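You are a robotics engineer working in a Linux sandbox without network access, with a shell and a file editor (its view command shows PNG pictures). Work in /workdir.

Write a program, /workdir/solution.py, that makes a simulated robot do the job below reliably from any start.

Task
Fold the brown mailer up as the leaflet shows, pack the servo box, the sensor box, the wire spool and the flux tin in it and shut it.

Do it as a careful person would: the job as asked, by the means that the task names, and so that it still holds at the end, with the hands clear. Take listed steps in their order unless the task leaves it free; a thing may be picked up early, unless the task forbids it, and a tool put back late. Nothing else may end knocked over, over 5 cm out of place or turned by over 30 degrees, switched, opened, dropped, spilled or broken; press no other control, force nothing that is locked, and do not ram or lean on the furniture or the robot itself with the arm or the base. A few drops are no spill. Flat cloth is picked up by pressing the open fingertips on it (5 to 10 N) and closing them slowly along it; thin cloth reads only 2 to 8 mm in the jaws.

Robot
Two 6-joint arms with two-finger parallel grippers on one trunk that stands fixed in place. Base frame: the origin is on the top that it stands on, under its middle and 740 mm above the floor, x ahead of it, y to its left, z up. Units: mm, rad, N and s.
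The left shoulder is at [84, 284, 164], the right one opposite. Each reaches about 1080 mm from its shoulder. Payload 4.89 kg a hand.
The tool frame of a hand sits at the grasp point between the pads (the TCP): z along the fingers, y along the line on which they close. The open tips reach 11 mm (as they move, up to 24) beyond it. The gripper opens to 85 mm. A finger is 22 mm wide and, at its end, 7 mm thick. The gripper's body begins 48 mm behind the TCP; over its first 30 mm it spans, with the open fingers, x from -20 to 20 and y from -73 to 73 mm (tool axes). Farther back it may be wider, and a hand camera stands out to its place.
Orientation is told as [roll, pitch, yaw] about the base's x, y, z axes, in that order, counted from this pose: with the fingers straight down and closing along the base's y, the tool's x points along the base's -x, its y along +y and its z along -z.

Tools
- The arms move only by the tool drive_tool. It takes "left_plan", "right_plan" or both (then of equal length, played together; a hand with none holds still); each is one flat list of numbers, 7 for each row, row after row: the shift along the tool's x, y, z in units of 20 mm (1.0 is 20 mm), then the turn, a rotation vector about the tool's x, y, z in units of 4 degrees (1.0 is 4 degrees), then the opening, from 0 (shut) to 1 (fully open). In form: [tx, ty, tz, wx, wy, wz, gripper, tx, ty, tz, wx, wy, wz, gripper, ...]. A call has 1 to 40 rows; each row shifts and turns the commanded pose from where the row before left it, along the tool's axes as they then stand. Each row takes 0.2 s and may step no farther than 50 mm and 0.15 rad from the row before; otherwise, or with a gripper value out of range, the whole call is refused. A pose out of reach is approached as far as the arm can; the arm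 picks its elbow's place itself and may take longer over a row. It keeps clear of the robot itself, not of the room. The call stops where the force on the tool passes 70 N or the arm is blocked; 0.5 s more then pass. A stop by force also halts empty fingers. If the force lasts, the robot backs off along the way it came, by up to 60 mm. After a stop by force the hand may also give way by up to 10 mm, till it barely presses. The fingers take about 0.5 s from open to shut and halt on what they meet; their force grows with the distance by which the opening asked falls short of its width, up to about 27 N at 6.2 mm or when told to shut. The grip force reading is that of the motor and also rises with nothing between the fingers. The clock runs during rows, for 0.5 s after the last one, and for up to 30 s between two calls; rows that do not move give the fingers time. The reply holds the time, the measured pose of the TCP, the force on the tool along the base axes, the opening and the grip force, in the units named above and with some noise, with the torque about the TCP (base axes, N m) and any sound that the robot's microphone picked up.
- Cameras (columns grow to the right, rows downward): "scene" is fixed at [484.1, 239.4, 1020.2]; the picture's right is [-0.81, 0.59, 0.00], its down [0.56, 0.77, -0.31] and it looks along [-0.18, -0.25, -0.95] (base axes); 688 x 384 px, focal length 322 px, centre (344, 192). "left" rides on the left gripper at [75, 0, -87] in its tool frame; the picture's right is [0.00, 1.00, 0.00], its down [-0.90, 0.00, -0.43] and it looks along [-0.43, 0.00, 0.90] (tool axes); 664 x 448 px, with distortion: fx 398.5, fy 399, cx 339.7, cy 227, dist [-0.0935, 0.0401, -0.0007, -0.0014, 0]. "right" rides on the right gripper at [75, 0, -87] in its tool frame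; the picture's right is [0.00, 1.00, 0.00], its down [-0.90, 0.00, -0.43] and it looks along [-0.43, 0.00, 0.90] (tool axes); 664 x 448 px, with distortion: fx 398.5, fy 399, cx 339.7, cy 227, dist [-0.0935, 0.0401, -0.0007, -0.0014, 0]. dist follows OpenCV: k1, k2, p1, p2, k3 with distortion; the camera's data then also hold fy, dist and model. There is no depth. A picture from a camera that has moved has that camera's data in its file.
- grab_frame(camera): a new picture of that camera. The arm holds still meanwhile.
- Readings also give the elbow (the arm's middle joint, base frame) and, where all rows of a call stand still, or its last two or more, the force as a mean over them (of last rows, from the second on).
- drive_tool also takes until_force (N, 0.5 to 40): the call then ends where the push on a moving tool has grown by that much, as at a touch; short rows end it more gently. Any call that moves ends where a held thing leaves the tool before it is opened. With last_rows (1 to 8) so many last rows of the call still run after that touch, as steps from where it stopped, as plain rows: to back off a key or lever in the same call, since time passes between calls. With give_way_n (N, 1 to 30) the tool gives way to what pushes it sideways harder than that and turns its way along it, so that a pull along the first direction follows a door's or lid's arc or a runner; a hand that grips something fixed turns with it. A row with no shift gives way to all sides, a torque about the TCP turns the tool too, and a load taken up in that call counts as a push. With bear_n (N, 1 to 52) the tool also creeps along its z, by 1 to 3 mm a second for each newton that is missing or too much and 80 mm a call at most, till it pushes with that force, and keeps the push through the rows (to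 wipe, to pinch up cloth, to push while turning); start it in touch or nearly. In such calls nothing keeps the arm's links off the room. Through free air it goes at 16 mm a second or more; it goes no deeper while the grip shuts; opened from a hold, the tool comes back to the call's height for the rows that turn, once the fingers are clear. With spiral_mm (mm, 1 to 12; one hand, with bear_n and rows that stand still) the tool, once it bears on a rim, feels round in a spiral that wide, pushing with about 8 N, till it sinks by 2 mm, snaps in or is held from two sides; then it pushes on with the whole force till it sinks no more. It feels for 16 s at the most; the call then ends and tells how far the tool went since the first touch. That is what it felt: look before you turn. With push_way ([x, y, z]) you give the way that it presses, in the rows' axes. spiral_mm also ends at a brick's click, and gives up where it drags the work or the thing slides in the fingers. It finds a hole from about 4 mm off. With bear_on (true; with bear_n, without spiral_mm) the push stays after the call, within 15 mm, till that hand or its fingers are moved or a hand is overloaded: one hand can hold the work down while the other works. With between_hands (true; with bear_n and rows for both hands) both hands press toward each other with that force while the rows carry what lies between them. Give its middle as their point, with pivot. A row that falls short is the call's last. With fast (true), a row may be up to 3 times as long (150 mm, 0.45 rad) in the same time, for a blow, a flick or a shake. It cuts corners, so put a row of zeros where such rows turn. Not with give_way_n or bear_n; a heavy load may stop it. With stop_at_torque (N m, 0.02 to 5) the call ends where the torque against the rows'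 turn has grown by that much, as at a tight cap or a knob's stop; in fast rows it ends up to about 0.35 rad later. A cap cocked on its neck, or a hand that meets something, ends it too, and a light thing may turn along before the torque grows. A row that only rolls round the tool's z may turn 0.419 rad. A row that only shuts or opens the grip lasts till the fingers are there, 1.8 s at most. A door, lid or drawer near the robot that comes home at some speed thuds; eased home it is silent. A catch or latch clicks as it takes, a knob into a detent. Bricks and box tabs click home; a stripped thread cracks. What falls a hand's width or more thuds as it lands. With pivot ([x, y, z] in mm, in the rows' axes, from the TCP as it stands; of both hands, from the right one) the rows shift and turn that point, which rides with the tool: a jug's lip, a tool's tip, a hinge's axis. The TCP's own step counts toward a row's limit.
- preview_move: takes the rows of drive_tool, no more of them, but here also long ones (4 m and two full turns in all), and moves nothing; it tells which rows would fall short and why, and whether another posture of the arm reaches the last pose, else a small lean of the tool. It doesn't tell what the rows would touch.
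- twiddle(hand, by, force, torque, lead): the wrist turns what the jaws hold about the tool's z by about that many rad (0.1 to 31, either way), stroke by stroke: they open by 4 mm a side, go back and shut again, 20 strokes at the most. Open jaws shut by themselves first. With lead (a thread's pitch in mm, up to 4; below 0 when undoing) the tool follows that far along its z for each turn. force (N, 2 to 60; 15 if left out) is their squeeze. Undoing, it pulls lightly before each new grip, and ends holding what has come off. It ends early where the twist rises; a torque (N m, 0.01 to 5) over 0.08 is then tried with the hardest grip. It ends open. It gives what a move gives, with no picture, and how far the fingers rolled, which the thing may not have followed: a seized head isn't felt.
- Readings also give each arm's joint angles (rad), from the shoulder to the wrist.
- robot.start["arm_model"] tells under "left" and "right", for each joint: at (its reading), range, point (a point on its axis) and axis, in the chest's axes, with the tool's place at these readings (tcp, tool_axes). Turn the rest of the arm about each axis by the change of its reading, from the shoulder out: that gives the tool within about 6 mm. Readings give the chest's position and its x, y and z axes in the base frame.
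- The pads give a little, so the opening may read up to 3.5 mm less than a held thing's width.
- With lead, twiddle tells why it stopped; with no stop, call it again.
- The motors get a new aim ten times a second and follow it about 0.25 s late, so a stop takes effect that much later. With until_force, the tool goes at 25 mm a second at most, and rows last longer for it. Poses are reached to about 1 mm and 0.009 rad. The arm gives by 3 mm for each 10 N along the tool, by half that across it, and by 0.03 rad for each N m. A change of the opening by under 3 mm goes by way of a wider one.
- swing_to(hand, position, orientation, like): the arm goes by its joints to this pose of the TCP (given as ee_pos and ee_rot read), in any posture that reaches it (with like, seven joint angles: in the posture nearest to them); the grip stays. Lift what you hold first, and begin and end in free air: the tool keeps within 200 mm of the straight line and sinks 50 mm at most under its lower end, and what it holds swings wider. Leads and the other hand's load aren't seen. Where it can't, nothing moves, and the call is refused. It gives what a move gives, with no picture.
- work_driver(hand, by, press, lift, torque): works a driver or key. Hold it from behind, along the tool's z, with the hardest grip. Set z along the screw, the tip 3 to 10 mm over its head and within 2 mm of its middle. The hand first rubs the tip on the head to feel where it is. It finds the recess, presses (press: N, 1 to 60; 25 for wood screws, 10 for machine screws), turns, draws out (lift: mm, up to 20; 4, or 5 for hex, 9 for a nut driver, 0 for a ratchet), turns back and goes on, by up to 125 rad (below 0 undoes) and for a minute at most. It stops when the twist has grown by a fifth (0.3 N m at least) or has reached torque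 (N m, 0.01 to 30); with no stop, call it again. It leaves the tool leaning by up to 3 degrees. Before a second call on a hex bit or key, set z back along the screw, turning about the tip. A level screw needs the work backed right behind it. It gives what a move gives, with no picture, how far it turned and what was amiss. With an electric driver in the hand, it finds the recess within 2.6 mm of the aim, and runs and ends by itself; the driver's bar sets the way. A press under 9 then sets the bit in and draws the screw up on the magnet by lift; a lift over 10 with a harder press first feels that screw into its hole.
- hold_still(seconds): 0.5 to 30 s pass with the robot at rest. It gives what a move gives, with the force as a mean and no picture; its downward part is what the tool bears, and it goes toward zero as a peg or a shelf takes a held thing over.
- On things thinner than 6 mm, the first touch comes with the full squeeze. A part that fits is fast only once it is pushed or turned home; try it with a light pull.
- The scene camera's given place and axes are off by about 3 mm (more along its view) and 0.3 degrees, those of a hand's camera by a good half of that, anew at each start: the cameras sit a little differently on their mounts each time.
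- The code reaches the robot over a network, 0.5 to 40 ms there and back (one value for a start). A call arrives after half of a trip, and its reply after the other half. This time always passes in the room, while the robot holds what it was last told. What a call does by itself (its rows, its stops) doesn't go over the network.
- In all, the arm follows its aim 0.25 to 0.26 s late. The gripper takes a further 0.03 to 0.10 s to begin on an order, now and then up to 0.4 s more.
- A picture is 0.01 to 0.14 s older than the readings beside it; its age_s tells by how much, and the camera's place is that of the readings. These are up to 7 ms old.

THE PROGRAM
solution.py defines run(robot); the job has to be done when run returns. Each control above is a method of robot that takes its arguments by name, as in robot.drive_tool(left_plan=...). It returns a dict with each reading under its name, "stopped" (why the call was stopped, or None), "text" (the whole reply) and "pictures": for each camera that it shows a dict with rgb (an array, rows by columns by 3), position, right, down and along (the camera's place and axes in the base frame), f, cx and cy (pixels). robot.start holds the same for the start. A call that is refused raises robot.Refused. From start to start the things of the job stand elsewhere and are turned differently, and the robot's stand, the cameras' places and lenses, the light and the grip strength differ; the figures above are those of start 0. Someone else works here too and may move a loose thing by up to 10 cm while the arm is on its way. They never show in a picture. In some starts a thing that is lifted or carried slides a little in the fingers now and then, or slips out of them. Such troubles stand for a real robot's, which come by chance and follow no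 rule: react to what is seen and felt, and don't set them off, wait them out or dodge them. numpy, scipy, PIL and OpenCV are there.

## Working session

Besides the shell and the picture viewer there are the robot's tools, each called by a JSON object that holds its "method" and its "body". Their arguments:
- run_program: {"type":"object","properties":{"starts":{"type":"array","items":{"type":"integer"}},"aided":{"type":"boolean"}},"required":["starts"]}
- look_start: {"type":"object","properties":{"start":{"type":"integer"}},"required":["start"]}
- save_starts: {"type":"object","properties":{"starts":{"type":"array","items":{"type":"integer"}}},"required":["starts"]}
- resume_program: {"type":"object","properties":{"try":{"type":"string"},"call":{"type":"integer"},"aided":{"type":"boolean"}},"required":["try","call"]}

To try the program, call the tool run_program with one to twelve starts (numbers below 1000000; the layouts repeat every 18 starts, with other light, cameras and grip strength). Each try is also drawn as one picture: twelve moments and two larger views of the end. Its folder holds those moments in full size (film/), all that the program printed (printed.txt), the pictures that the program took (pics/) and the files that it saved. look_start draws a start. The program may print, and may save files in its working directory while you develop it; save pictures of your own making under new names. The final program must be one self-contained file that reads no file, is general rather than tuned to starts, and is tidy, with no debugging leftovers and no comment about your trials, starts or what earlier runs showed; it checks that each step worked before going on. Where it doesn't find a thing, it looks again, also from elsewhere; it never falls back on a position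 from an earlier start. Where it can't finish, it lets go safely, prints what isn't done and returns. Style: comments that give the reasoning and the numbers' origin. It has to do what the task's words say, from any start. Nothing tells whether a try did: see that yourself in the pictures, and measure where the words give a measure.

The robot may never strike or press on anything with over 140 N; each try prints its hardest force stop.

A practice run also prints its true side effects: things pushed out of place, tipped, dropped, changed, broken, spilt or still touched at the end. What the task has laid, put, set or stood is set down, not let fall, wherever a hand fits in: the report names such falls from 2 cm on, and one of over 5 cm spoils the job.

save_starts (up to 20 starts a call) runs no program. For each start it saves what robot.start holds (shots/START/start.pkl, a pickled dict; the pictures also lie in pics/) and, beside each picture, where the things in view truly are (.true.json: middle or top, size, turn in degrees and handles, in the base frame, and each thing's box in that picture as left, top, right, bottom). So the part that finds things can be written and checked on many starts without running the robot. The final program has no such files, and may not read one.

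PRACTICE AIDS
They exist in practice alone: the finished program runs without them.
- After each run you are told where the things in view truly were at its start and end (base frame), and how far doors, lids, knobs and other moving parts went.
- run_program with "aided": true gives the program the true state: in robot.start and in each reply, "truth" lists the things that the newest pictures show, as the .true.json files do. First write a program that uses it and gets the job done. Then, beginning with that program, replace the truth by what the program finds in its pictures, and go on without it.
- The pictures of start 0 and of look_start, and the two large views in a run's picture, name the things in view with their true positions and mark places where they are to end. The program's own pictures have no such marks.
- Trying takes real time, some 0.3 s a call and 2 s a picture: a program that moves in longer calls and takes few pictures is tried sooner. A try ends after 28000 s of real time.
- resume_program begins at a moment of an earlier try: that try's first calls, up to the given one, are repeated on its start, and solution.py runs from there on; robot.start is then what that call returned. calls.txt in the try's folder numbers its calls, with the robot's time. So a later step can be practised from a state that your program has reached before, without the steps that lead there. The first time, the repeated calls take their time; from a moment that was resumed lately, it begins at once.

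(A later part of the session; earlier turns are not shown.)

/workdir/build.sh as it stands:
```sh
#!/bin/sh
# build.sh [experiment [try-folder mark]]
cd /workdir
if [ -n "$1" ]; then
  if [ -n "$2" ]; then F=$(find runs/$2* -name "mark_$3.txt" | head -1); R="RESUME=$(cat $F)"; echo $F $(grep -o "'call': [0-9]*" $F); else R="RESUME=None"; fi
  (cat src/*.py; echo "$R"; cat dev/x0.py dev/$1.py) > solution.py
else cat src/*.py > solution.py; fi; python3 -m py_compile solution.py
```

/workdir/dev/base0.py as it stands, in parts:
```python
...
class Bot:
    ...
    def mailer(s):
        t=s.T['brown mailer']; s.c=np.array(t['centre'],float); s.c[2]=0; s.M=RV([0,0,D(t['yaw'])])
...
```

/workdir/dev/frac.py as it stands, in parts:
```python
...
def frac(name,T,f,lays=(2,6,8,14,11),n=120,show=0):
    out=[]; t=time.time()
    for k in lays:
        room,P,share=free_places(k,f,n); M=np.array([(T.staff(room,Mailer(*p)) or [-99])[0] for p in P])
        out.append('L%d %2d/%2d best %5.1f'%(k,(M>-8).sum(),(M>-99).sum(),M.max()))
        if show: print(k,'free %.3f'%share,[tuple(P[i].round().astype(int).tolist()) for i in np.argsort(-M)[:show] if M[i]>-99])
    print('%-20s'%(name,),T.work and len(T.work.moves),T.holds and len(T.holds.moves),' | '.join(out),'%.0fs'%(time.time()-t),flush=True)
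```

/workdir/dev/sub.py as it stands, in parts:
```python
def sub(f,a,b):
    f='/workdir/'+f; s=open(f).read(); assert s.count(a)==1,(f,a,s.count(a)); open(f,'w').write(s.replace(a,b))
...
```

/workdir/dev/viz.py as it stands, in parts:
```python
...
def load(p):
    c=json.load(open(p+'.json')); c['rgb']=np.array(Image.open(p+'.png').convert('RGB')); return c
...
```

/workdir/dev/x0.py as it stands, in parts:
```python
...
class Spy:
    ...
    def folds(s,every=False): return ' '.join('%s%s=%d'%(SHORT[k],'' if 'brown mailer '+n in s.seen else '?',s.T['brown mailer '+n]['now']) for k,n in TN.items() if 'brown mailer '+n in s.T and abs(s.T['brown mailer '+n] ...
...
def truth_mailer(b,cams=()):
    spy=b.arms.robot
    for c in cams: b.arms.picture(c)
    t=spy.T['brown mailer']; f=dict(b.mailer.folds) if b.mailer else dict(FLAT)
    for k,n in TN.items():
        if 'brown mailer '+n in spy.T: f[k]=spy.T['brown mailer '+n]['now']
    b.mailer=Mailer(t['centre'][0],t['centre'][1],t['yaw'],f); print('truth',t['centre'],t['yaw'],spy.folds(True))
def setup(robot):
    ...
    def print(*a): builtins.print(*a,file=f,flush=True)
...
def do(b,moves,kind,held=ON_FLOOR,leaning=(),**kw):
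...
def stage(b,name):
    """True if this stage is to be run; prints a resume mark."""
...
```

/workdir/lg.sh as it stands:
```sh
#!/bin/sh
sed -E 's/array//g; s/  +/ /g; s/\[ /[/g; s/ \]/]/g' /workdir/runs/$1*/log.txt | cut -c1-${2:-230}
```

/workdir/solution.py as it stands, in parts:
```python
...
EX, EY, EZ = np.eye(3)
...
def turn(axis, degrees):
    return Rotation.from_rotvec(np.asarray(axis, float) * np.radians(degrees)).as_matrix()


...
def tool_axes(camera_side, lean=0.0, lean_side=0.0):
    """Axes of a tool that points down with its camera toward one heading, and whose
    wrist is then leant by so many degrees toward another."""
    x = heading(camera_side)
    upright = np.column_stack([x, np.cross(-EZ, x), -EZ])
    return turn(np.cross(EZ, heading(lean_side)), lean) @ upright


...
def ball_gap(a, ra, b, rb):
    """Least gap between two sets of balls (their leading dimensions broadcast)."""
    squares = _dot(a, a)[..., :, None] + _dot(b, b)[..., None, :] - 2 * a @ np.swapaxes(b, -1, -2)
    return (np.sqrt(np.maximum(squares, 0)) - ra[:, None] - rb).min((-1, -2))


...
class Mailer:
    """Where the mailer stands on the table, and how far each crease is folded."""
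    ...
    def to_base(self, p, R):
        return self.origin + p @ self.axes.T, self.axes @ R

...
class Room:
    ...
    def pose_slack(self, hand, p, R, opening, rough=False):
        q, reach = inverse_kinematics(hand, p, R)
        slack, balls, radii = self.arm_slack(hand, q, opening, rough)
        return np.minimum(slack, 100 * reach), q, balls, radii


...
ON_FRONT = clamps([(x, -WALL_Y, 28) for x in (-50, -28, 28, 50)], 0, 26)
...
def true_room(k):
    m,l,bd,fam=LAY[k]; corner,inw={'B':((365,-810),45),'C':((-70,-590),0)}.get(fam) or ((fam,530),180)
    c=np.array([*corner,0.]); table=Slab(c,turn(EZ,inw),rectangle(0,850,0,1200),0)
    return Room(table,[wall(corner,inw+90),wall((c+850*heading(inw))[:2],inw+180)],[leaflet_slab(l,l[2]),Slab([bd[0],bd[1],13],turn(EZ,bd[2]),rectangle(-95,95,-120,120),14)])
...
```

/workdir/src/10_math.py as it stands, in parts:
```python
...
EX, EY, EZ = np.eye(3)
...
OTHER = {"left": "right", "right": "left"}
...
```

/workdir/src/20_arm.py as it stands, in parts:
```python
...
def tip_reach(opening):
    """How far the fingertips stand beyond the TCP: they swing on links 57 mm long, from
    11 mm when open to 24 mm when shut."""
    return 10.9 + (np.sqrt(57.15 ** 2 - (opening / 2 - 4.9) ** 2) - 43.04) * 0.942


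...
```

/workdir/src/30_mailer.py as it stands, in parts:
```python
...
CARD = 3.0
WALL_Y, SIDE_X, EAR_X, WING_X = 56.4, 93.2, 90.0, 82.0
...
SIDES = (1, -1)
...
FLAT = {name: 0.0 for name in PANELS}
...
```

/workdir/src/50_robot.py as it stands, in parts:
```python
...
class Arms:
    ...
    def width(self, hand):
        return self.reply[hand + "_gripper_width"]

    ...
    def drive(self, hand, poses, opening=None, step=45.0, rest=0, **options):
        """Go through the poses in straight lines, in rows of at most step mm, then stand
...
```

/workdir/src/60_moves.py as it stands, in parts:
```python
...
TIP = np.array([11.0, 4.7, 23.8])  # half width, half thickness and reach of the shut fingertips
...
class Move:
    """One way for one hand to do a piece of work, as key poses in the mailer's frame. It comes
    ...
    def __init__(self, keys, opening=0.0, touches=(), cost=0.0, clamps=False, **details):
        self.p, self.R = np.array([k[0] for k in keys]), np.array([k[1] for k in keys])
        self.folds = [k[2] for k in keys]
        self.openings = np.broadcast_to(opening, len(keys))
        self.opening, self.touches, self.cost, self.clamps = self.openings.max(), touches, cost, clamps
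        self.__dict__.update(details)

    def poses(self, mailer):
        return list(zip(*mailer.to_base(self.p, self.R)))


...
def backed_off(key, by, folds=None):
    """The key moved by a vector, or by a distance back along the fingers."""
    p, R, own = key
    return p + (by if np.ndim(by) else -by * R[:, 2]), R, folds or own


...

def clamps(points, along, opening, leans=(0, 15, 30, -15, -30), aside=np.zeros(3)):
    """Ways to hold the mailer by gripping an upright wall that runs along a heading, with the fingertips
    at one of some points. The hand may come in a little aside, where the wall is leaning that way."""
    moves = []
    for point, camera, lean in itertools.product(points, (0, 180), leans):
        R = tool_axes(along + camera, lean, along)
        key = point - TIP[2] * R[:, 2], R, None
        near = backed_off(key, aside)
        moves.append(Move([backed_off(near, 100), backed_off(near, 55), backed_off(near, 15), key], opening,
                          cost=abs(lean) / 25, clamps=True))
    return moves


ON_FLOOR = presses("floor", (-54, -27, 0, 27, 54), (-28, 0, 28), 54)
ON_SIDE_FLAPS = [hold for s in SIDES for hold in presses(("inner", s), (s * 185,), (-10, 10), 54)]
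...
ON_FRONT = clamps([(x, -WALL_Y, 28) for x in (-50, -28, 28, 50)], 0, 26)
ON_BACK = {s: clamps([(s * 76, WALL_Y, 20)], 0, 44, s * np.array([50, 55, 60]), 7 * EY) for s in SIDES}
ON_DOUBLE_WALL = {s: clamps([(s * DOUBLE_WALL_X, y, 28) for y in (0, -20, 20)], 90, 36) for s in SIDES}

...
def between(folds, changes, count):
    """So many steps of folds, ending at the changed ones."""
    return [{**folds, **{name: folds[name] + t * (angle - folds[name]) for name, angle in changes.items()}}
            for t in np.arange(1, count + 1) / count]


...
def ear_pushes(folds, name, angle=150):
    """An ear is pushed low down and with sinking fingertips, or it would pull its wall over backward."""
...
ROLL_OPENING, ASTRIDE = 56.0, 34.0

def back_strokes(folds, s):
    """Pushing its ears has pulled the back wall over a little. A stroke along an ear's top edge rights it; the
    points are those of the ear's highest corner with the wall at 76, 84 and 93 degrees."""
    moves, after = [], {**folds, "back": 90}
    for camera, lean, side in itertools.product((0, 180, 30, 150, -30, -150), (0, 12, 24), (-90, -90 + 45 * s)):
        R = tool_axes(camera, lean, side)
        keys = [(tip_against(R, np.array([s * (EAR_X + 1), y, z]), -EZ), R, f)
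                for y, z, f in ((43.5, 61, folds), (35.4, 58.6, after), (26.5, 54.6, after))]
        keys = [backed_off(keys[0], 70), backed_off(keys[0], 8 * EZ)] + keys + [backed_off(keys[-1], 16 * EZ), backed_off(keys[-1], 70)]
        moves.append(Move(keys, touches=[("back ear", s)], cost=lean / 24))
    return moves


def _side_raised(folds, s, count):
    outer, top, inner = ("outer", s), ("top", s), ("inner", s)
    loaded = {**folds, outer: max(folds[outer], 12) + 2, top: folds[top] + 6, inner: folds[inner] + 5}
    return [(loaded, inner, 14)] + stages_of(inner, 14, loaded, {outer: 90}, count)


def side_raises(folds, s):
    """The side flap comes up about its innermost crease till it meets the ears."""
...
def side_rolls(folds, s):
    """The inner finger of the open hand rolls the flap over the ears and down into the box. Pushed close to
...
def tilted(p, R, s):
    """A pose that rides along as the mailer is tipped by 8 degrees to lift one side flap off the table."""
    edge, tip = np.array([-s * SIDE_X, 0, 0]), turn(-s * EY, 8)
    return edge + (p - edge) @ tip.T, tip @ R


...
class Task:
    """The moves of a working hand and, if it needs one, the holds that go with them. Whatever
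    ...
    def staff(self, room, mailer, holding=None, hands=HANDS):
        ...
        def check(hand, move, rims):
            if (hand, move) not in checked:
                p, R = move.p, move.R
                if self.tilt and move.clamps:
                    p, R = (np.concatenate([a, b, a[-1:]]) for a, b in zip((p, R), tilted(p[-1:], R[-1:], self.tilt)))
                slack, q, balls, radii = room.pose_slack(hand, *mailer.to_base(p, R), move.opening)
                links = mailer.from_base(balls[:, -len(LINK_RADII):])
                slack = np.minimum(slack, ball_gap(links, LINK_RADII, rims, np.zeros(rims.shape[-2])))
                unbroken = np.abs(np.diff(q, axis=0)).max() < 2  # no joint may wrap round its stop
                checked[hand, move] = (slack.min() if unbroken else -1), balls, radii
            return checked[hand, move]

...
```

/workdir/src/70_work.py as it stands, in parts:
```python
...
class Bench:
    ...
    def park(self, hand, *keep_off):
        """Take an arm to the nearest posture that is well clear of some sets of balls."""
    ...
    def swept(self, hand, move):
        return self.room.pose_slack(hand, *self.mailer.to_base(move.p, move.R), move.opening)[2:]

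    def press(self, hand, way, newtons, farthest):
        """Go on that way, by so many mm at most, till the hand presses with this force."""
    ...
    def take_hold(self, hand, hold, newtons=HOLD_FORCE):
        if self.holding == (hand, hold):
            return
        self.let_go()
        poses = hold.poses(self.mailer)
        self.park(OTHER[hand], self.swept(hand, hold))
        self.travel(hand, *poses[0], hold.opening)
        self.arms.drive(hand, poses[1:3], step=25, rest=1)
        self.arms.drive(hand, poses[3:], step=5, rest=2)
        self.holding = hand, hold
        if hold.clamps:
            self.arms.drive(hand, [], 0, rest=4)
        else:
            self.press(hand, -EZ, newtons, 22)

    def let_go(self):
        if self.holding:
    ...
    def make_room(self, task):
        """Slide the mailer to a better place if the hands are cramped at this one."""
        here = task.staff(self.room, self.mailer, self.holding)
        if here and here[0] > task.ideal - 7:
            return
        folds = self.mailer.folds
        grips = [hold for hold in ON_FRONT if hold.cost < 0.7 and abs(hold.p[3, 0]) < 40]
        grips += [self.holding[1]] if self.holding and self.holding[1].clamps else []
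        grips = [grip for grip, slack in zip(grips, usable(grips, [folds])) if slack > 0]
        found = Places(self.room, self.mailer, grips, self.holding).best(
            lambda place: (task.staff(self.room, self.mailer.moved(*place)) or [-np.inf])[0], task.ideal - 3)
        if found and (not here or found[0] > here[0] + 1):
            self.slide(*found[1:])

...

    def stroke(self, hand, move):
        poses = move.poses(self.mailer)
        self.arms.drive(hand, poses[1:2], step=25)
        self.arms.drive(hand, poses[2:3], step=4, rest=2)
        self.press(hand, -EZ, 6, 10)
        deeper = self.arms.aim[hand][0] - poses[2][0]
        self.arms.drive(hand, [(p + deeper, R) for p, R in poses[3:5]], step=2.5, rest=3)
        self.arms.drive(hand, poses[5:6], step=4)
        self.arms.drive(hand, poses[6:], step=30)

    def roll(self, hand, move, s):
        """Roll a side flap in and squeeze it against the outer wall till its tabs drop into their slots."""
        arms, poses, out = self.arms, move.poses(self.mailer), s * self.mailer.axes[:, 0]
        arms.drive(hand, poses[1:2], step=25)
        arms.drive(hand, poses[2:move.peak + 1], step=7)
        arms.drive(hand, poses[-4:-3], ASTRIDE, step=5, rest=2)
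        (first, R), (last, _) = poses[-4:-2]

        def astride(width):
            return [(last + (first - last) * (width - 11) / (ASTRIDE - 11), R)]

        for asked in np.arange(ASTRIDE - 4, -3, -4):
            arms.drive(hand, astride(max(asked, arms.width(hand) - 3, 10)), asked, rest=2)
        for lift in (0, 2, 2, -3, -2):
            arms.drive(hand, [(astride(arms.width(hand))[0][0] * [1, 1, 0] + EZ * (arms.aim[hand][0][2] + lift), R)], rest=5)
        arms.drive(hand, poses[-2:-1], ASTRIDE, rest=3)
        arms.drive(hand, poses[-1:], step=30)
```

```bash
cd /workdir; ./lg.sh 035 250 | tail -60; cat runs/035*/printed.txt | tail -30; ls runs/035*/pics runs/035*/film
```

```text
== STAGE roll1 159
task 0.2s 0.4s (-0.6, 'right', ([221.8, 0. , 43.2]), ([-50. , 0. , -86.6]), (([43.8, -56.4, 51.]), ([25.9, 0. , -96.6])))
truth [298.0, -200.0, 2.0] -44.0 front=89 back=71 lid=-29 tuck?=23 fe+=86 be+=88 fe-=-10 be-?=-7
truth [297.0, -201.0, 2.0] -44.0 front=90 back=71 lid=-29 tuck?=23 fe+=86 be+=88 o+=46 t+=1 i+=1 fe-=-10 be-?=-7 o-?=6
task 0.2s 0.4s (-1.9, 'left', ([88.8, 42.4, 86.8]), ([-14.7, 14.7, -97.8]), (([-56.2, -56.4, 51.]), ([25.9, 0. , -96.6])))
truth [298.0, -200.0, 2.0] -44.0 front=90 back=71 lid?=-29 tuck?=23 fe+?=86 be+=88 o+=46 t+=1 i+=1 fe-=-10 be-?=-7
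 #184 l t409 [89.8 43.2 97.] F [0.1 0.1 -0.3] w0.0 H [0.8 -0.5 -0.1] [0. 0.] -44.0 
 #185 l t411 [90.1 42.6 90.1] F [0.1 0.2 -0.1] w0.0 H [-0.5 0.2 0.8] [0. 0.] -44.0 
 #186 l t412 [90.1 42.6 88.1] F [0.3 -0. -0.2] w0.0 H [0. 0.1 0.6] [0. 0.] -44.0 
 #187 l t413 [91. 41.8 86.] F [-0.2 0.2 -0.5] w0.0 H [0.4 0.3 0.3] [0. 0.] -44.0 
 #188 l t414 [90.5 41.5 84.8] F [0.1 -0.2 2.2] w0.0 back=71 H [-0.6 0.9 0.8] [0. 0.] -44.0 
 #189 l t415 [91.2 41.1 84.5] F [-0.2 -1.1 6.3] w0.0 be+=88 H [-1.1 -0.5 0.5] [0. 0.] -44.0 
 #190 l t417 [91. 28.8 80.7] F [1.7 -2.8 9.4] w0.0 back=84 be+=88 H [-0.5 -0.9 0.] [0. 0.] -44.0 
 #191 l t419 [90.5 23.3 78.2] F [0.8 -2.8 6.7] w0.0 back=90 be+=89 H [0.4 0.7 0.3] [0. 0.] -43.0 
 #192 l t420 [91. 25.4 98.1] F [-0.4 -0.8 0.6] w0.0 lid=-29 be+=88 H [-0.4 -0.3 -0.4] [0. 0.] -44.0 
 #193 l t421 [100.7 13.3 151.3] F [-0.6 0.6 0.7] w0.0 H [-0.9 -0.5 -0.7] [0. 0.] -44.0 
truth [298.0, -200.0, 2.0] -44.0 front=90 back?=90 lid?=-29 tuck?=23 fe+=86 be+=88 o+=46 t+=1 i+=1 fe-=-10 be-?=-7
task 0.3s 0.4s (-7.4, 'right', ([208.3, 3.8, 83.5]), ([-34.2, -16.3, -92.5]), (([-39.9, -56.4, 48.6]), ([50. , 0. , -86.6])))
truth [299.0, -200.0, 2.0] -44.0 front=89 back=76 lid?=-29 tuck?=23 fe+=86 be+=88 o+=46 t+=1 i+=1 fe-=-10 be-?=-7
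 #204 r t444 [226.1 7.6 85.5] F [-0.4 -0.5 -0.5] w56.0 back=76 H [0.1 0.3 -0.8] [0. 0.] -44.0 
 #205 r t446 [197.4 7. 93.7] F [0.6 1. -1.] w56.0 o+=57 H [-0.2 -0.2 -0.1] [0. 0.] -44.0 
 #206 r t448 [167. 6.8 112.] F [0.8 -0.6 1.1] w56.0 fe+=88 o+=72 t+=2 i+=2 H [-0.2 0.4 0.3] [-0.7 0.7] -44.0 
 #207 r t449 [127.3 3.5 120.] F [0.4 1.5 0.] w55.7 fe+=89 be+=89 o+=90 t+=4 i+=4 H [-0.1 0.1 0.] [-0.7 -0.7] -44.0 
 #208 r t451 [96.9 -1.3 107.] F [1.9 0.6 1.] w56.1 be+=92 t+=34 i+=13 H [-1.2 -0.9 0.2] [-0.7 -0.7] -44.0 
 #209 r t453 [87.8 -1.4 75.4] F [0. 0. 4.1] w56.3 back=76 be+=97 t+=63 i+=43 H [-0.6 0.4 1.7] [0. 0.] -44.0 
 #210 r t455 [85.9 -0.1 51.] F [-0.5 -1.5 3.4] w56.3 be+=92 t+=54 i+=84 H [-0.4 -0.3 0.8] [0. 0.] -44.0 
 #211 r t456 [91.2 1.9 39.9] F [-2.5 -1.2 5.2] w57.1 fe+=89 be+=89 o+=88 t+=51 i+=99 H [-0.1 0.6 1.6] [0. 0.] -44.0 
 #212 r t457 [80.2 1.9 29.9] F [-3. 0. 1.5] w34.8 back=77 fe+=89 t+=46 i+=106 H [2.9 0.6 0.] [0.7 -0.7] -44.0 
 #213 r t459 [80.8 2. 30.1] F [-2.4 0.8 1.] w31.1 t+=46 i+=109 H [1.1 0.1 -0.7] [0.7 -0.7] -44.0 stopped in row 3 (right hand): the held thing left the tool; the comma 
 #214 r t460 [80.1 0.6 29.6] F [1.4 1.7 3.5] w31.1 be+=90 o+=89 i+=109 H [-1.4 -2.5 0.6] [-0. -1.4] -45.0 
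 #215 r t461 [81.8 0.6 29.2] F [0.9 2.7 1.8] w27.9 back=78 t+=46 i+=112 H [-0.5 -2.7 0.1] [-0. -1.4] -44.0 
 #216 r t462 [83.3 0.1 29.3] F [1.2 2.6 0.8] w24.6 front=90 be+=89 t+=48 i+=114 H [-1.5 -2.2 0.5] [-0. -1.4] -44.0 
 #217 r t463 [84.7 -0.1 28.9] F [0.7 2.9 0.] w21.3 front=90 back=79 be+=89 t+=50 i+=116 H [-0.6 -3.2 0.4] [0.7 -2.1] -45.0 
 #218 r t465 [86.9 1. 29.2] F [1.5 1.5 0.1] w15.7 t+=50 i+=121 H [-0.9 -0.6 0.9] [0.7 -0.7] -44.0 
 #219 r t466 [89.3 0.4 29.3] F [0.4 1.7 0.] w12.4 back=80 t+=54 i+=122 H [-0.2 -1.4 0.3] [0.7 -0.7] -45.0 
 #220 r t467 [90.7 0.5 29.3] F [0. 1.7 -0.1] w9.5 t+=57 H [0.2 -1.3 -0.2] [0.7 -0.7] -45.0 
 #221 r t468 [90.7 0.6 29.4] F [-0.1 1.7 0.1] w9.1 t+=58 i+=120 H [0.4 -2.3 -0.2] [0.7 -0.7] -44.0 
 #222 r t470 [90.7 0.6 29.4] F [-0.2 1.6 -0.1] w9.1 i+=120 H [0.3 -0.9 0.2] [0.7 -0.7] -44.0 
 #223 r t471 [90.7 0.6 29.4] F [-0.1 1.5 -0.2] w9.1 H [0.4 -2.7 0.2] [0.7 -0.7] -44.0 
 #224 r t473 [90.3 1. 31.1] F [1. 1.3 -1.9] w9.1 H [-0.7 -0.7 2.3] [0.7 -0.7] -44.0 1 
 #225 r t475 [90.5 1.5 31.8] F [1.1 1.4 -3.6] w9.1 H [-2.3 -1.7 2.4] [0.7 -0.7] -44.0 1 
 #226 r t477 [90.8 1.5 30.4] F [-0.1 0.8 -2.] w9.1 back=81 t+=59 H [-0.6 -0.2 1.3] [0.7 -0.7] -44.0 
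 #227 r t478 [90.4 1.5 29.5] F [-0.8 0.3 -0.6] w9.1 H [1.3 -1.1 0.2] [0.7 -0.7] -44.0 
 #228 r t480 [88.7 2.3 34.3] F [-1.1 -0.3 0.2] w34.4 be+=89 o+=89 t+=51 i+=111 H [0.7 -1.1 0.9] [0.7 -0.7] -44.0 
 #229 r t481 [91.4 15. 104.6] F [0.5 0.3 -0.7] w34.4 fe+=86 be+=86 o+=51 t+=32 i+=71 H [0.3 -0.9 1.5] [0. 0.] -44.0 
truth [299.0, -200.0, 2.0] -44.0 front=90 back?=81 lid=-29 tuck?=23 fe+=86 be+=86 o+=51 t+=32 i+=71 fe-=-10 be-?=-7
truth [299.0, -200.0, 2.0] -44.0 front=89 back?=81 lid=-29 tuck?=23 fe+=86 be+=86 o+=51 t+=32 i+=71 fe-=-10 be-?=-7
== STAGE end 237
runs/035_start2/film:
00_355s.png
01_375s.png
02_375s.png
03_394s.png
04_415s.png
05_415s.png
06_438s.png
07_438s.png
08_462s.png
09_481s.png
10_481s.png
11_486s.png

runs/035_start2/pics:
213_right.json
213_right.png
235_left.json
235_left.png
273_right.json
273_right.png
274_scene.json
274_scene.png
275_left.json
275_left.png
276_right.json
276_right.png
```

```bash
cd /workdir; python3 -c "
import json
t=json.load(open('shots/2/pics/000_scene.true.json'))
for x in (t if isinstance(t,list) else t.get('things',t)): print(x)
" | cut -c1-400; sed -n '/^def _lid_raised/,/^def _lid_ways/p' src/60_moves.py; cat dev/draw.py dev/viz.py dev/dry.py dev/frac.py dev/fake.py dev/sub.py
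```

```text
{'name': 'brown mailer', 'centre': [323.0, -148.0, 2.0], 'size': [186.0, 113.0, 3.0], 'yaw': 96.0, 'tilt': 0, 'foot_top_z': [0.0, 3.0], 'box': [281, 154, 354, 217]}
{'name': 'servo box', 'centre': [182.0, 310.0, 17.0], 'size': [52.0, 36.0, 18.0], 'yaw': -95.0, 'tilt': 0, 'foot_top_z': [8.0, 26.0], 'box': [463, 263, 475, 272]}
{'name': 'brown mailer inside', 'top': [319.0, -149.0, 3.0], 'size': [142.0, 86.0], 'yaw': 96.0}
{'name': 'sensor box', 'centre': [282.0, 203.0, 17.0], 'size': [50.0, 34.0, 17.0], 'yaw': -105.0, 'tilt': 0, 'foot_top_z': [8.0, 25.0], 'box': [406, 249, 429, 274]}
{'name': 'wire spool', 'centre': [168.0, 221.0, 17.0], 'size': [38.0, 38.0, 18.0], 'yaw': -99.0, 'tilt': 0, 'foot_top_z': [8.0, 26.0], 'box': [445, 231, 458, 244]}
{'name': 'flux tin', 'centre': [296.0, 292.0, 17.0], 'size': [39.0, 39.0, 17.0], 'yaw': -79.0, 'tilt': 0, 'foot_top_z': [8.0, 25.0], 'box': [432, 283, 450, 301]}
{'name': 'packing board', 'centre': [234.0, 256.0, 4.0], 'size': [190.0, 240.0, 8.0], 'yaw': -99.0, 'tilt': 0, 'foot_top_z': [0.0, 8.0], 'box': [384, 215, 480, 327]}
{'name': 'brown mailer right front ear', 'centre': [395.0, -26.0, 2.0], 'handles': [[390.0, -7.0, 2.0]], 'moves': 'turns', 'axis': [1.0, 0.1, 0.0], 'pivot': [400.0, -50.0, 2.0], 'now': -0.0, 'shut_open': [90.0, 0.0], 'box': [310, 217, 337, 238]}
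{'name': 'brown mailer front wall', 'centre': [408.0, -140.0, 2.0], 'moves': 'turns', 'axis': [0.1, -1.0, 0.0], 'pivot': [379.0, -143.0, 2.0], 'now': -0.0, 'shut_open': [90.0, 0.0], 'box': [266, 178, 325, 230]}
{'name': 'brown mailer left front ear', 'centre': [418.0, -254.0, 2.0], 'handles': [[416.0, -274.0, 2.0]], 'moves': 'turns', 'axis': [-1.0, -0.1, 0.0], 'pivot': [417.0, -229.0, 2.0], 'now': -0.0, 'shut_open': [90.0, 0.0], 'box': [259, 169, 280, 189]}
{'name': 'brown mailer right outer wall', 'centre': [311.0, -26.0, 2.0], 'moves': 'turns', 'axis': [1.0, 0.1, 0.0], 'pivot': [314.0, -55.0, 2.0], 'now': -0.0, 'shut_open': [90.0, 0.0], 'box': [326, 191, 370, 230]}
{'name': 'brown mailer right wall top', 'centre': [308.0, 6.0, 2.0], 'moves': 'turns', 'axis': [1.0, 0.1, 0.0], 'pivot': [308.0, 2.0, 2.0], 'now': 0.0, 'shut_open': [90.0, 0.0], 'box': [342, 204, 370, 231]}
{'name': 'brown mailer right inner wall', 'centre': [305.0, 38.0, 2.0], 'handles': [[303.0, 58.0, 2.0]], 'moves': 'turns', 'axis': [1.0, 0.1, 0.0], 'pivot': [307.0, 9.0, 2.0], 'now': 0.0, 'shut_open': [90.0, 0.0], 'box': [344, 205, 386, 244]}
{'name': 'brown mailer left outer wall', 'centre': [335.0, -270.0, 2.0], 'moves': 'turns', 'axis': [-1.0, -0.1, 0.0], 'pivot': [332.0, -241.0, 2.0], 'now': -0.0, 'shut_open': [90.0, 0.0], 'box': [267, 143, 308, 177]}
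{'name': 'brown mailer left wall top', 'centre': [338.0, -302.0, 2.0], 'moves': 'turns', 'axis': [-1.0, -0.1, 0.0], 'pivot': [338.0, -299.0, 2.0], 'now': 0.0, 'shut_open': [90.0, 0.0], 'box': [267, 143, 294, 165]}
{'name': 'brown mailer right back ear', 'centre': [228.0, -42.0, 2.0], 'handles': [[230.0, -22.0, 2.0]], 'moves': 'turns', 'axis': [1.0, 0.1, 0.0], 'pivot': [228.0, -67.0, 2.0], 'now': 0.0, 'shut_open': [90.0, 0.0], 'box': [354, 178, 377, 200]}
def _lid_raised(folds, count, angle):
    """A push on the far end of a chain of panels bends the crease with the longest lever, and the
    others only give a little."""
    loaded = {**folds, "back": folds["back"] + 12, "lid": folds["lid"] + 9, "tuck": folds["tuck"] + 4}
    return [(folds, "tuck", 15), (loaded, "tuck", 15)] + stages_of("tuck", 15, loaded, {**loaded, "back": angle}, count)


def _lid_ways(leans, spins):
import sys; sys.path[:0]=['/workdir','/workdir/dev']
from solution import *
def view(folds,hands,az,el=15,size=330,scale=.72,title=''):
    im=np.full((size,size,3),255,np.uint8); d=heading(az)*np.cos(np.radians(el))-EZ*np.sin(np.radians(el)); r=unit(np.cross(d,EZ)); up=np.cross(r,d)
    pr=lambda P:np.stack([size/2+scale*(P@r),size*.78-scale*(P@up)],-1)
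    items=[]
    for n,s in fold_up(folds).items(): c=s.corners(); items.append((c.mean(0)@d,'p',pr(c),abs(s.axes[:,2]@unit([.3,.5,.8]))))
    for i,(p,R,w) in enumerate(hands):
        for c,rr in zip(*place_gripper(p,R,w)): items.append((c@d,'b',pr(c),(rr,i)))
    for z,k,a,b in sorted(items,key=lambda x:-x[0]):
        if k=='p': cv2.fillPoly(im,[a.astype(np.int32)],tuple(float(x) for x in np.array([120,170,220])*(.6+.4*b))); cv2.polylines(im,[a.astype(np.int32)],True,(0,0,0))
        else: cv2.circle(im,tuple(a.astype(int).tolist()),int(b[0]*scale),[(200,0,0),(0,150,0)][b[1]],1)
    cv2.putText(im,title,(3,12),0,.4,(0,0,0)); return im
def worst(move):
    out=[]
    for k,(p,R,f,w) in enumerate(zip(move.p,move.R,move.folds,move.openings)):
        B,r=place_gripper(p,R,w); best=(1e3,)
        for n,s in fold_up(f).items():
            g=s.distance(B)-r
            if n in move.touches or s.corners()[:,2].max()<=3: g[:PAD_BALLS]=1e3
            if g.min()<best[0]: best=(round(float(g.min()),1),n,int(g.argmin()))
        out.append((k,*best))
    return sorted(out,key=lambda x:x[1])[:3]
import json,numpy as np,cv2
from PIL import Image
def load(p):
    c=json.load(open(p+'.json')); c['rgb']=np.array(Image.open(p+'.png').convert('RGB')); return c
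def project(c,P):
    P=np.asarray(P,float); d=P-np.array(c['position'])
    z=d@np.array(c['along']); x=d@np.array(c['right'])/z; y=d@np.array(c['down'])/z
    bad=z<1
    if 'dist' in c:
        k1,k2,p1,p2,k3=c['dist']; r=x*x+y*y; bad=bad|(r>1.6); f=1+k1*r+k2*r*r+k3*r**3
        x,y=x*f+2*p1*x*y+p2*(r+2*x*x),y*f+p1*(r+2*y*y)+2*p2*x*y
    uv=np.stack([c['cx']+c['f']*x,c['cy']+c.get('fy',c['f'])*y],-1)
    uv[bad]=-1000
    return uv
def rect(c,O,U,V,ur,vr,res):
    u=np.arange(ur[0],ur[1],res); v=np.arange(vr[1],vr[0],-res)
    P=np.array(O,float)+u[None,:,None]*np.array(U)+v[:,None,None]*np.array(V)
    uv=project(c,P).astype(np.float32)
    return cv2.remap(c['rgb'],uv[...,0]-.5,uv[...,1]-.5,cv2.INTER_CUBIC)
def grid(im,ur,vr,res,step,col=(255,255,0)):
    im=im.copy(); o=im.copy()
    for u in np.arange(np.ceil(ur[0]/step)*step,ur[1],step):
        x=int(round((u-ur[0])/res)); cv2.line(o,(x,0),(x,im.shape[0]),col,1); cv2.putText(im,str(int(u)),(x+1,10),0,.35,col)
    for v in np.arange(np.ceil(vr[0]/step)*step,vr[1],step):
        y=int(round((vr[1]-v)/res)); cv2.line(o,(0,y),(im.shape[1],y),col,1); cv2.putText(im,str(int(v)),(0,y-1),0,.35,col)
    return cv2.addWeighted(im,.75,o,.25,0)
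# kinematic dry run: folds jump to the move's last stage
import sys; sys.path[:0]=['/workdir','/workdir/dev']
import solution as S, fake, os
os.chdir('/tmp'); S.open=lambda n,m:sys.stdout if n=='log.txt' else open(n,m)
S.Bench.press=lambda *a,**k:None
fake.Fake.hold_still=lambda s,seconds:s.l
tm=S.truth_mailer; S.truth_mailer=lambda b,cams=():None if b.mailer else tm(b)
do=S.do
def dry(b,moves,kind,*a,**k):
    S.LOG=False; h,m=do(b,moves,kind,*a,**k); f=dict(m.folds[-1])
    if kind=='pick': f={n:(v*.45 if n in m.touches else v) for n,v in f.items()}
    b.mailer=b.mailer.folded(f); print('  t=%.0f'%b.arms.reply['time'],kind,m.touches)
S.do=dry
import why
pk=S.Bench.park
def park(b,h,*k):
    try: return pk(b,h,*k)
    except S.Trouble:
        p,R=b.arms.aim[h]; print('park fail',h,b.mailer.from_base(p),b.slack_function(h,0)(b.arms.joints(h)),why.why(b.room,h,S.np.array([p,p]),S.np.array([R,R]),0),b.arms.joints(h),'other',S.ball_gap(*b.arms.balls(h),*b.arms.balls(S.OTHER[h])),'card',S.slab_gap(b.mailer.slabs().values(),*b.arms.balls(h)),b.mailer.folds); raise
S.Bench.park=park
S.run(fake.Fake(S,int(sys.argv[1])))
import sys; sys.path[:0]=['/workdir','/workdir/dev']
from solution import *
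def free_places(k,folds,n):
    room=true_room(k); rng=np.random.default_rng(0); P=rng.uniform([-450,-600,-180],[600,450,180],(40000,3))
    P=P[room.on_table(P*[1,1,0])>75][:12000]; s=np.concatenate([room.card_slack(placed(c,rim_points(folds))[0]) for c in np.array_split(P,12)])
    return room,P[s>0][:n],(s>0).mean()
def frac(name,T,f,lays=(2,6,8,14,11),n=120,show=0):
    out=[]; t=time.time()
    for k in lays:
        room,P,share=free_places(k,f,n); M=np.array([(T.staff(room,Mailer(*p)) or [-99])[0] for p in P])
        out.append('L%d %2d/%2d best %5.1f'%(k,(M>-8).sum(),(M>-99).sum(),M.max()))
        if show: print(k,'free %.3f'%share,[tuple(P[i].round().astype(int).tolist()) for i in np.argsort(-M)[:show] if M[i]>-99])
    print('%-20s'%(name,),T.work and len(T.work.moves),T.holds and len(T.holds.moves),' | '.join(out),'%.0fs'%(time.time()-t),flush=True)
# kinematic stand-in for the robot: rows are followed exactly, no forces
import pickle,json,numpy as np
class Fake:
    class Refused(Exception): pass
    def __init__(s,S,start):
        s.S=S; s.start=pickle.load(open(f'/workdir/shots/{start}/start.pkl','rb')); T=[]
        for c in ('scene','left','right'): T+=json.load(open(f'/workdir/shots/{start}/pics/000_{c}.true.json'))['things']
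        s.start['truth']=T; s.l=dict(s.start); s.t=0
    def drive_tool(s,**k):
        S=s.S; l=dict(s.l)
        for h in ('left','right'):
            if h+'_plan' not in k: continue
            p=np.array(l[h+'_ee_pos'],float); R=S.Rotation.from_euler('xyz',l[h+'_ee_rot']).as_matrix()@S.TOOL_DOWN
            rows=np.reshape(k[h+'_plan'],(-1,7)); assert len(rows)<=40
            for r in rows:
                assert np.linalg.norm(r[:3])*20<=50 and np.radians(np.linalg.norm(r[3:6])*4)<=.15
                p=p+R@r[:3]*20; R=R@S.Rotation.from_rotvec(np.radians(r[3:6]*4)).as_matrix()
            l[h+'_ee_pos']=p; l[h+'_ee_rot']=S.Rotation.from_matrix(R@S.TOOL_DOWN).as_euler('xyz'); l[h+'_gripper_width']=rows[-1,6]*85
            l[h+'_joint angles']=np.insert(S.inverse_kinematics(h,p,R)[0],2,0)
        l['time']+=len(rows)*.2+.5; s.l=l; return l
    def grab_frame(s,camera): return s.start
def sub(f,a,b):
    f='/workdir/'+f; s=open(f).read(); assert s.count(a)==1,(f,a,s.count(a)); open(f,'w').write(s.replace(a,b))
def between(f,a,b,new):
    f='/workdir/'+f; s=open(f).read(); assert s.count(a)==1,(f,a,s.count(a)); i=s.index(a); j=s.index(b,i+1) if b else len(s); open(f,'w').write(s[:i]+new+s[j:])
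```

View /workdir/pics/leaf11.png

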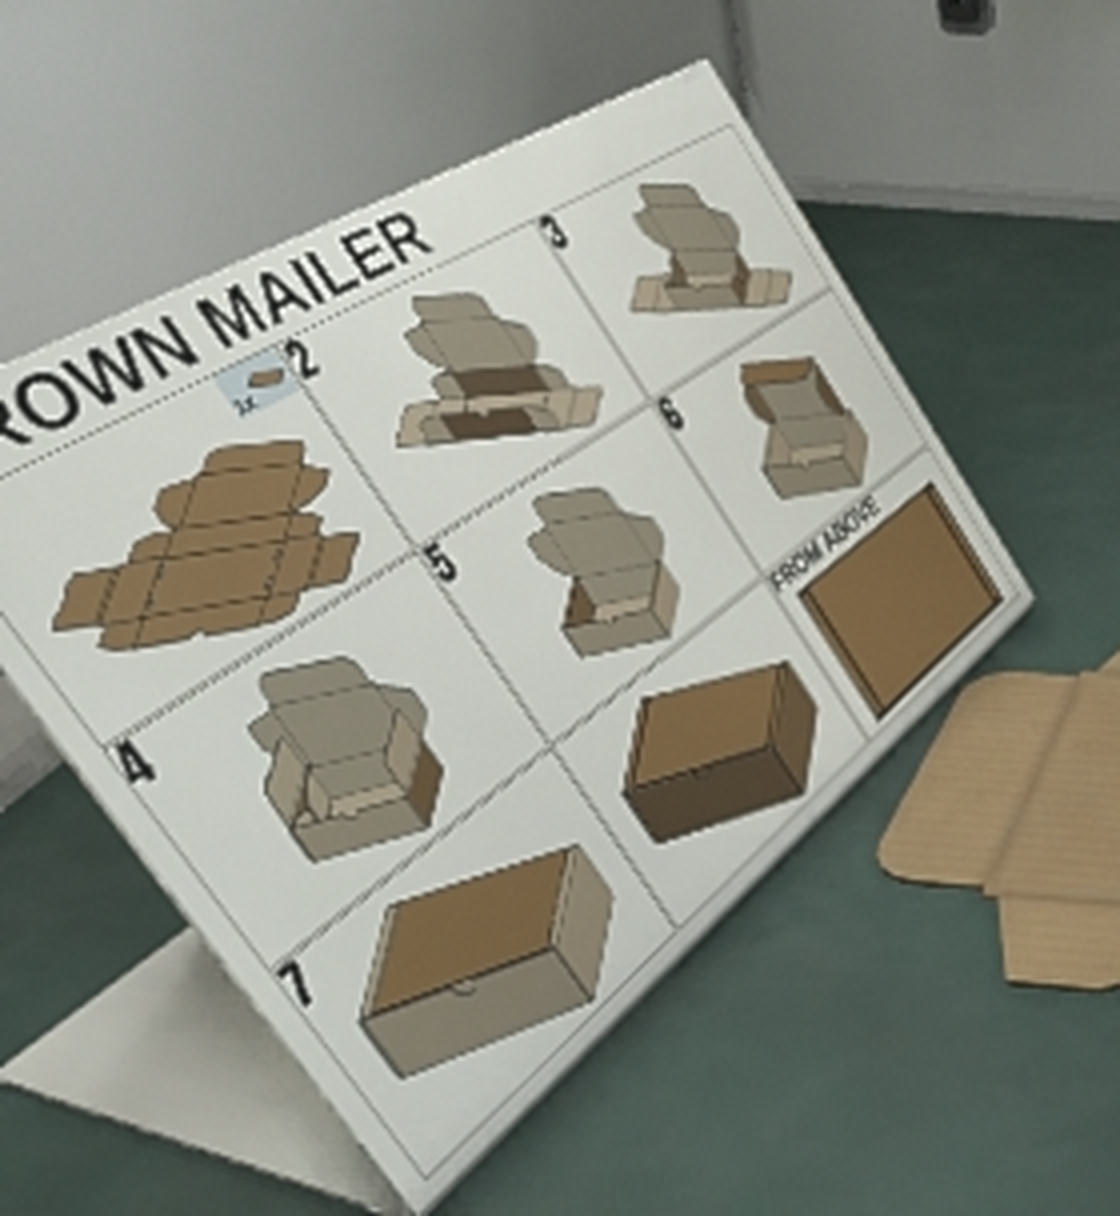

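```bash
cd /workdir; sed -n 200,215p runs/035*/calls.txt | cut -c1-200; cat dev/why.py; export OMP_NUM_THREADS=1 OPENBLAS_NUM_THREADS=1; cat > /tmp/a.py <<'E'
import sys; sys.path[:0]=['/workdir','/workdir/dev']
from solution import *
M=eval(open('/workdir/runs/035_start2/mark_end.txt').read()); m=Mailer(*M['mailer']); room=true_room(2)
p,R=map(np.array,M['aim']['right']); print(m.axes.T@R)
Rl=m.axes.T@R
hold=[h for h in ON_FRONT if abs(h.p[3,0]+39.9)<.2 and h.R[3][0,2]>.4]
for h in hold:
    s,q,B,r=room.pose_slack('left',*m.to_base(h.p[3],h.R[3]),3); print('hold',h.R[3][:,0],s, np.array(M['aim']['left'][1])[:,0]@m.axes)
    for cam in (90,-90):
      for lean in (10,20,30,40,45,50):
        Rr=turn(EX,lean)@tool_axes(cam); pp=np.array([90,20,4.5+11*np.sin(np.radians(lean))])-24*Rr[:,2]
        s2,q2,B2,r2=room.pose_slack('right',*m.to_base(pp,Rr),10); print(cam,lean,s2,ball_gap(B,r,B2,r2))
E
python3 /tmp/a.py
```

```text
200 436.5 s drive_tool
201 438.0 s drive_tool
202 439.6 s drive_tool
203 443.1 s drive_tool
204 444.2 s drive_tool
205 446.0 s drive_tool
206 447.7 s drive_tool
207 449.4 s drive_tool
208 451.2 s drive_tool
209 452.9 s drive_tool
210 454.6 s drive_tool
211 455.8 s drive_tool
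212 457.3 s drive_tool
213 459.2 s drive_tool
214 459.9 s drive_tool
215 461.0 s drive_tool
import sys; sys.path[:0]=['/workdir','/workdir/dev']
from solution import *
def why(room,hand,p,R,opening):
    q,reach=inverse_kinematics(hand,p,R); p,R,links=forward_kinematics(hand,q); grip,gr=place_gripper(p,R,opening)
    balls,radii=np.concatenate([grip,links],-2),np.r_[gr,LINK_RADII]; none=np.zeros(len(gr),bool)
    moving,low,far=~np.r_[none,FIXED_LINKS],np.r_[none,LOW_LINKS],np.r_[~none,WRIST_LINKS]; mb,mr=balls[...,moving,:],radii[moving]
    js=np.minimum(q-JOINT_RANGE[:,0],JOINT_RANGE[:,1]-q).min(0)
    d=dict(wall=slab_gap(room.walls,mb,mr)-ROOM_GAP,thing=slab_gap(room.things,mb,mr)-ROOM_GAP/2,table=(mb[...,2]-mr)[...,PAD_BALLS:].min(-1)-CARD_GAP,
      mast=mast_gap(mb,mr)-ROOM_GAP,self=ball_gap(balls[...,far,:],radii[far],balls[...,low,:],radii[low])-SELF_GAP,joint=100*joint_slack(q),reach=100*reach,jump=100*(2-np.abs(np.diff(q,axis=0)).max(1)))
    return ' '.join('%s=%d@%d'%(k,v.min(),v.argmin())+('(q%d)'%(js.argmin()+1) if k=='joint' else '') for k,v in d.items() if v.min()<8)
if __name__=='__main__':
    from t1 import *
    want=eval(sys.argv[1]); m=Mailer(*eval(sys.argv[2])); room=true_room(int(sys.argv[3]) if len(sys.argv)>3 else 2)
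    for n,f,mv,on in tasks():
        if n==want:
            T=Task(mv,on,('lid','tuck') if n=='push back' else ())
            print('card',room.card_slack(m.origin+T.swept@m.axes.T))
            for i,x in enumerate(T.work.moves): print(x.p[2].round(),(x.R[2][:,2]*100).round(),(x.R[2][:,0]*100).round(),(x.R[-3][:,2]*100).round(),(T.pair_slack[i]>0).sum(),[why(room,h,*m.to_base(x.p,x.R),x.opening) for h in HANDS])
            for x in T.holds.moves[:12]: print('H',x.p[3].round(),(x.R[2][:,2]*100).round(),(x.R[2][:,0]*100).round(),[why(room,h,*m.to_base(x.p,x.R),x.opening) for h in HANDS])
            break
[[-0.  -1.   0. ]
 [-1.   0.  -0.2]
 [ 0.2  0.  -1. ]]
hold [0.9 0.  0.5] 20.976265289261427 [ 0.9 -0.   0.5]
90 10 17.356892652640582 34.99341194995874
90 20 1.6933513604182764 36.967529518080966
90 30 -44.84510452203078 24.466195561888355
90 40 -90.37656381762945 13.938732898850589
90 45 -108.05605564905477 14.101721330079855
90 50 -108.48802264092355 19.45743777676951
-90 10 17.356892652640582 34.99341194995874
-90 20 1.6933513604182764 36.967529518080966
-90 30 -44.84510452203078 24.466195561888355
-90 40 -90.37656381762945 13.938732898850589
-90 45 -108.05605564905477 14.101721330079855
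-90 50 -108.48802264092355 19.45743777676951
hold [-0.9  0.  -0.5] 40.38278948061679 [ 0.9 -0.   0.5]
90 10 17.356892652640582 56.083125362223086
90 20 1.6933513604182764 40.50994443430528
90 30 -44.84510452203078 24.466195561888497
90 40 -90.37656381762945 13.938732898850759
90 45 -108.05605564905477 14.10172133008001
90 50 -108.48802264092355 19.45743777676951
-90 10 17.356892652640582 56.083125362223086
-90 20 1.6933513604182764 40.50994443430528
-90 30 -44.84510452203078 24.466195561888497
-90 40 -90.37656381762945 13.938732898850759
-90 45 -108.05605564905477 14.10172133008001
-90 50 -108.48802264092355 19.45743777676951
```

View /workdir/runs/035_start2/film/08_462s.png

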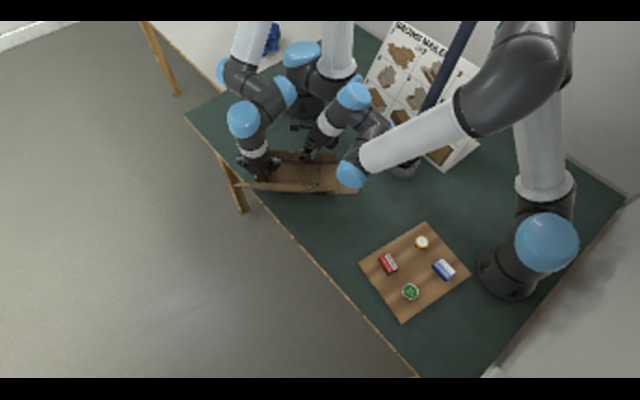

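```bash
cd /workdir; export OMP_NUM_THREADS=1 OPENBLAS_NUM_THREADS=1; cat > /tmp/e.py <<'E'
import sys; sys.path[:0]=['/workdir/dev']
from sub import *
f='src/60_moves.py'
sub(f,'''        self.__dict__.update(details)

    def poses(self, mailer):
        return list(zip(*mailer.to_base(self.p, self.R)))
''','''        self.entry = self.p, self.R  # differs for a hold that moves its panel once it has it
        self.__dict__.update(details)

    def poses(self, mailer, entering=False):
        return list(zip(*mailer.to_base(*(self.entry if entering else (self.p, self.R)))))
''')
between(f,'def clamps(','ON_FLOOR =','''def clamps(points, along, opening, leans=(0, 15, 30, -15, -30)):
    """Ways to hold the mailer by gripping an upright wall that runs along a heading, with the fingertips
    at one of some points."""
    moves = []
    for point, camera, lean in itertools.product(points, (0, 180), leans):
        R = tool_axes(along + camera, lean, along)
        key = point - TIP[2] * R[:, 2], R, None
        moves.append(Move([backed_off(key, 100), backed_off(key, 55), backed_off(key, 15), key], opening,
                          cost=abs(lean) / 25, clamps=True))
    return moves


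def ear_clamps(folds, s):
    """The back wall sags under the lid, and then its ears stand too high for a side flap to be rolled over
    them. These holds take it by one ear and set it upright."""
    holds = clamps([(s * EAR_X, y, 24) for y in (26, 36)], 90, 24, (0, -10, -20, -30, -40))
    crease, sag = np.array([0, WALL_Y, CARD / 2]), turn(EX, folds["back"] - 90)
    for hold in holds:
        hold.entry = crease + (hold.p - crease) @ sag.T, sag @ hold.R
    return holds


''')
between(f,'ON_BACK =','ON_DOUBLE_WALL =','')
between(f,'def back_strokes(','def _side_raised','')
sub(f,'''                p, R = move.p, move.R
                if self.tilt and move.clamps:
                    p, R = (np.concatenate([a, b, a[-1:]]) for a, b in zip((p, R), tilted(p[-1:], R[-1:], self.tilt)))
''','''                p, R = move.entry
                if move.clamps:
                    last = move.p[-1:], move.R[-1:]
                    p, R = (np.concatenate(a) for a in zip((p, R), tilted(*last, self.tilt), last))
''')
f='src/70_work.py'
sub(f,'''        poses = hold.poses(self.mailer)
        self.park(OTHER[hand], self.swept(hand, hold))''','''        poses = hold.poses(self.mailer, entering=True)
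        self.park(OTHER[hand], self.swept(hand, hold))''')
sub(f,'''            self.arms.drive(hand, [], 0, rest=4)
''','''            self.arms.drive(hand, [], 0, rest=4)
            if hold.entry[0] is not hold.p:
                self.arms.drive(hand, hold.poses(self.mailer)[3:], step=2)
                self.press(hand, -EZ, 7, 6)
''')
between(f,'    def stroke(','    def roll(','')
sub(f,'''        grips += [self.holding[1]] if self.holding and self.holding[1].clamps else []
''','''        grips += [hold for s in SIDES if folds["inner", s] > 80 for hold in ON_DOUBLE_WALL[s] if hold.cost < 0.7 and hold.p[3, 1] == 0]
        grips += [self.holding[1]] if self.holding and self.holding[1] in ON_FRONT + ON_DOUBLE_WALL[1] + ON_DOUBLE_WALL[-1] else []
''')
between(f,'        for lift in (0, 2, 2','        arms.drive(hand, poses[-2:-1], ASTRIDE','''        for rock in (4, 8, 4, 0, -4, 0, 6, 0):
            if arms.width(hand) < 10.5 and rock > 0:
                break
            # Rocking the hand about its outer fingertip makes the inner one lift the flap over the floor.
            p, tip = astride(arms.width(hand))[0][0], last + out * 5.5 + tip_reach(11) * R[:, 2]
            rocked = turn(np.cross(EZ, out), rock)
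            arms.drive(hand, [(tip + rocked @ (p - tip), rocked @ R)], step=1, rest=3)
        arms.drive(hand, astride(10), rest=10)
''')
E
python3 /tmp/e.py
cat > dev/x3.py <<'E'
def run(robot):
    global LOG,SPLIT
    spy,b=setup(robot); F=lambda:b.mailer.folds
    if stage(b,'roll1'):
        LOG=False
        for e in ('front ear','back ear'): do(b,ear_pushes(F(),(e,-1)),'push',ON_FRONT,dwell=10)
        do(b,side_raises(F(),1),'push',ON_FRONT,dwell=3,tilt=1)
    if stage(b,'R1'):
        LOG=True; SPLIT=6
        do(b,side_rolls({**F(),'back':90},1),'roll',ear_clamps(F(),-1),[('back ear',-1)],s=1)
        truth_mailer(b,['scene','left','right'])
    if F()['inner',1]>75 and F()['outer',1]>80:
      if stage(b,'S2'):
        LOG=False
        do(b,side_raises(F(),-1),'push',ON_DOUBLE_WALL[1],dwell=3,tilt=-1)
      if stage(b,'R2'):
        LOG=True; SPLIT=6
        do(b,side_rolls(F(),-1),'roll',ON_DOUBLE_WALL[1],s=-1)
        truth_mailer(b,['scene','left','right'])
    stage(b,'end')
E
./build.sh x3 028 A
cat > /tmp/a.py <<'E'
from frac import *
f={**FLAT,'front':87,'back':72,'lid':-29,'tuck':23,('outer',1):47}
for s in SIDES:
    for e in ('front ear','back ear'): f[e,s]=87
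frac('roll1',Task(side_rolls({**f,'back':90},1),ear_clamps(f,-1)),f,n=60)
g={**f,'back':88,('outer',1):90,('top',1):88,('inner',1):92}
frac('raise2',Task(side_raises(g,-1),ON_DOUBLE_WALL[1],tilt=-1),g,n=60)
g['outer',-1]=47
frac('roll2',Task(side_rolls(g,-1),ON_DOUBLE_WALL[1]),g,n=60)
E
cd dev; python3 /tmp/a.py 2>&1 || PYTHONPATH=. python3 /tmp/a.py
```

```text
runs/028_start2/mark_A.txt 'call': 159
Traceback (most recent call last):
  File "/tmp/a.py", line 1, in <module>
    from frac import *
ModuleNotFoundError: No module named 'frac'Traceback (most recent call last):
  File "/tmp/a.py", line 1, in <module>
    from frac import *
  File "/workdir/dev/frac.py", line 2, in <module>
    from solution import *
  File "/workdir/solution.py", line 5, in <module>
    import cv2
ModuleNotFoundError: No module named 'cv2'
```

```bash
cd /workdir; export OMP_NUM_THREADS=1 OPENBLAS_NUM_THREADS=1; echo $PYTHONPATH; cp /tmp/a.py dev/f4.py; python3 dev/f4.py
```

```text
roll1                24 15 L2 10/14 best  -4.9 | L6  5/ 7 best  -5.2 | L8  7/11 best  -4.9 | L14  7/10 best  -4.9 | L11  8/19 best  -4.9 22s
raise2               32 18 L2 20/20 best   0.0 | L6 11/11 best   0.0 | L8 22/23 best   0.0 | L14 23/24 best   0.0 | L11 13/13 best   0.0 21s
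roll2                24 18 L2 18/21 best  -3.7 | L6 10/15 best  -3.7 | L8 14/18 best  -3.7 | L14 11/18 best  -3.7 | L11 13/18 best  -3.7 25s
```

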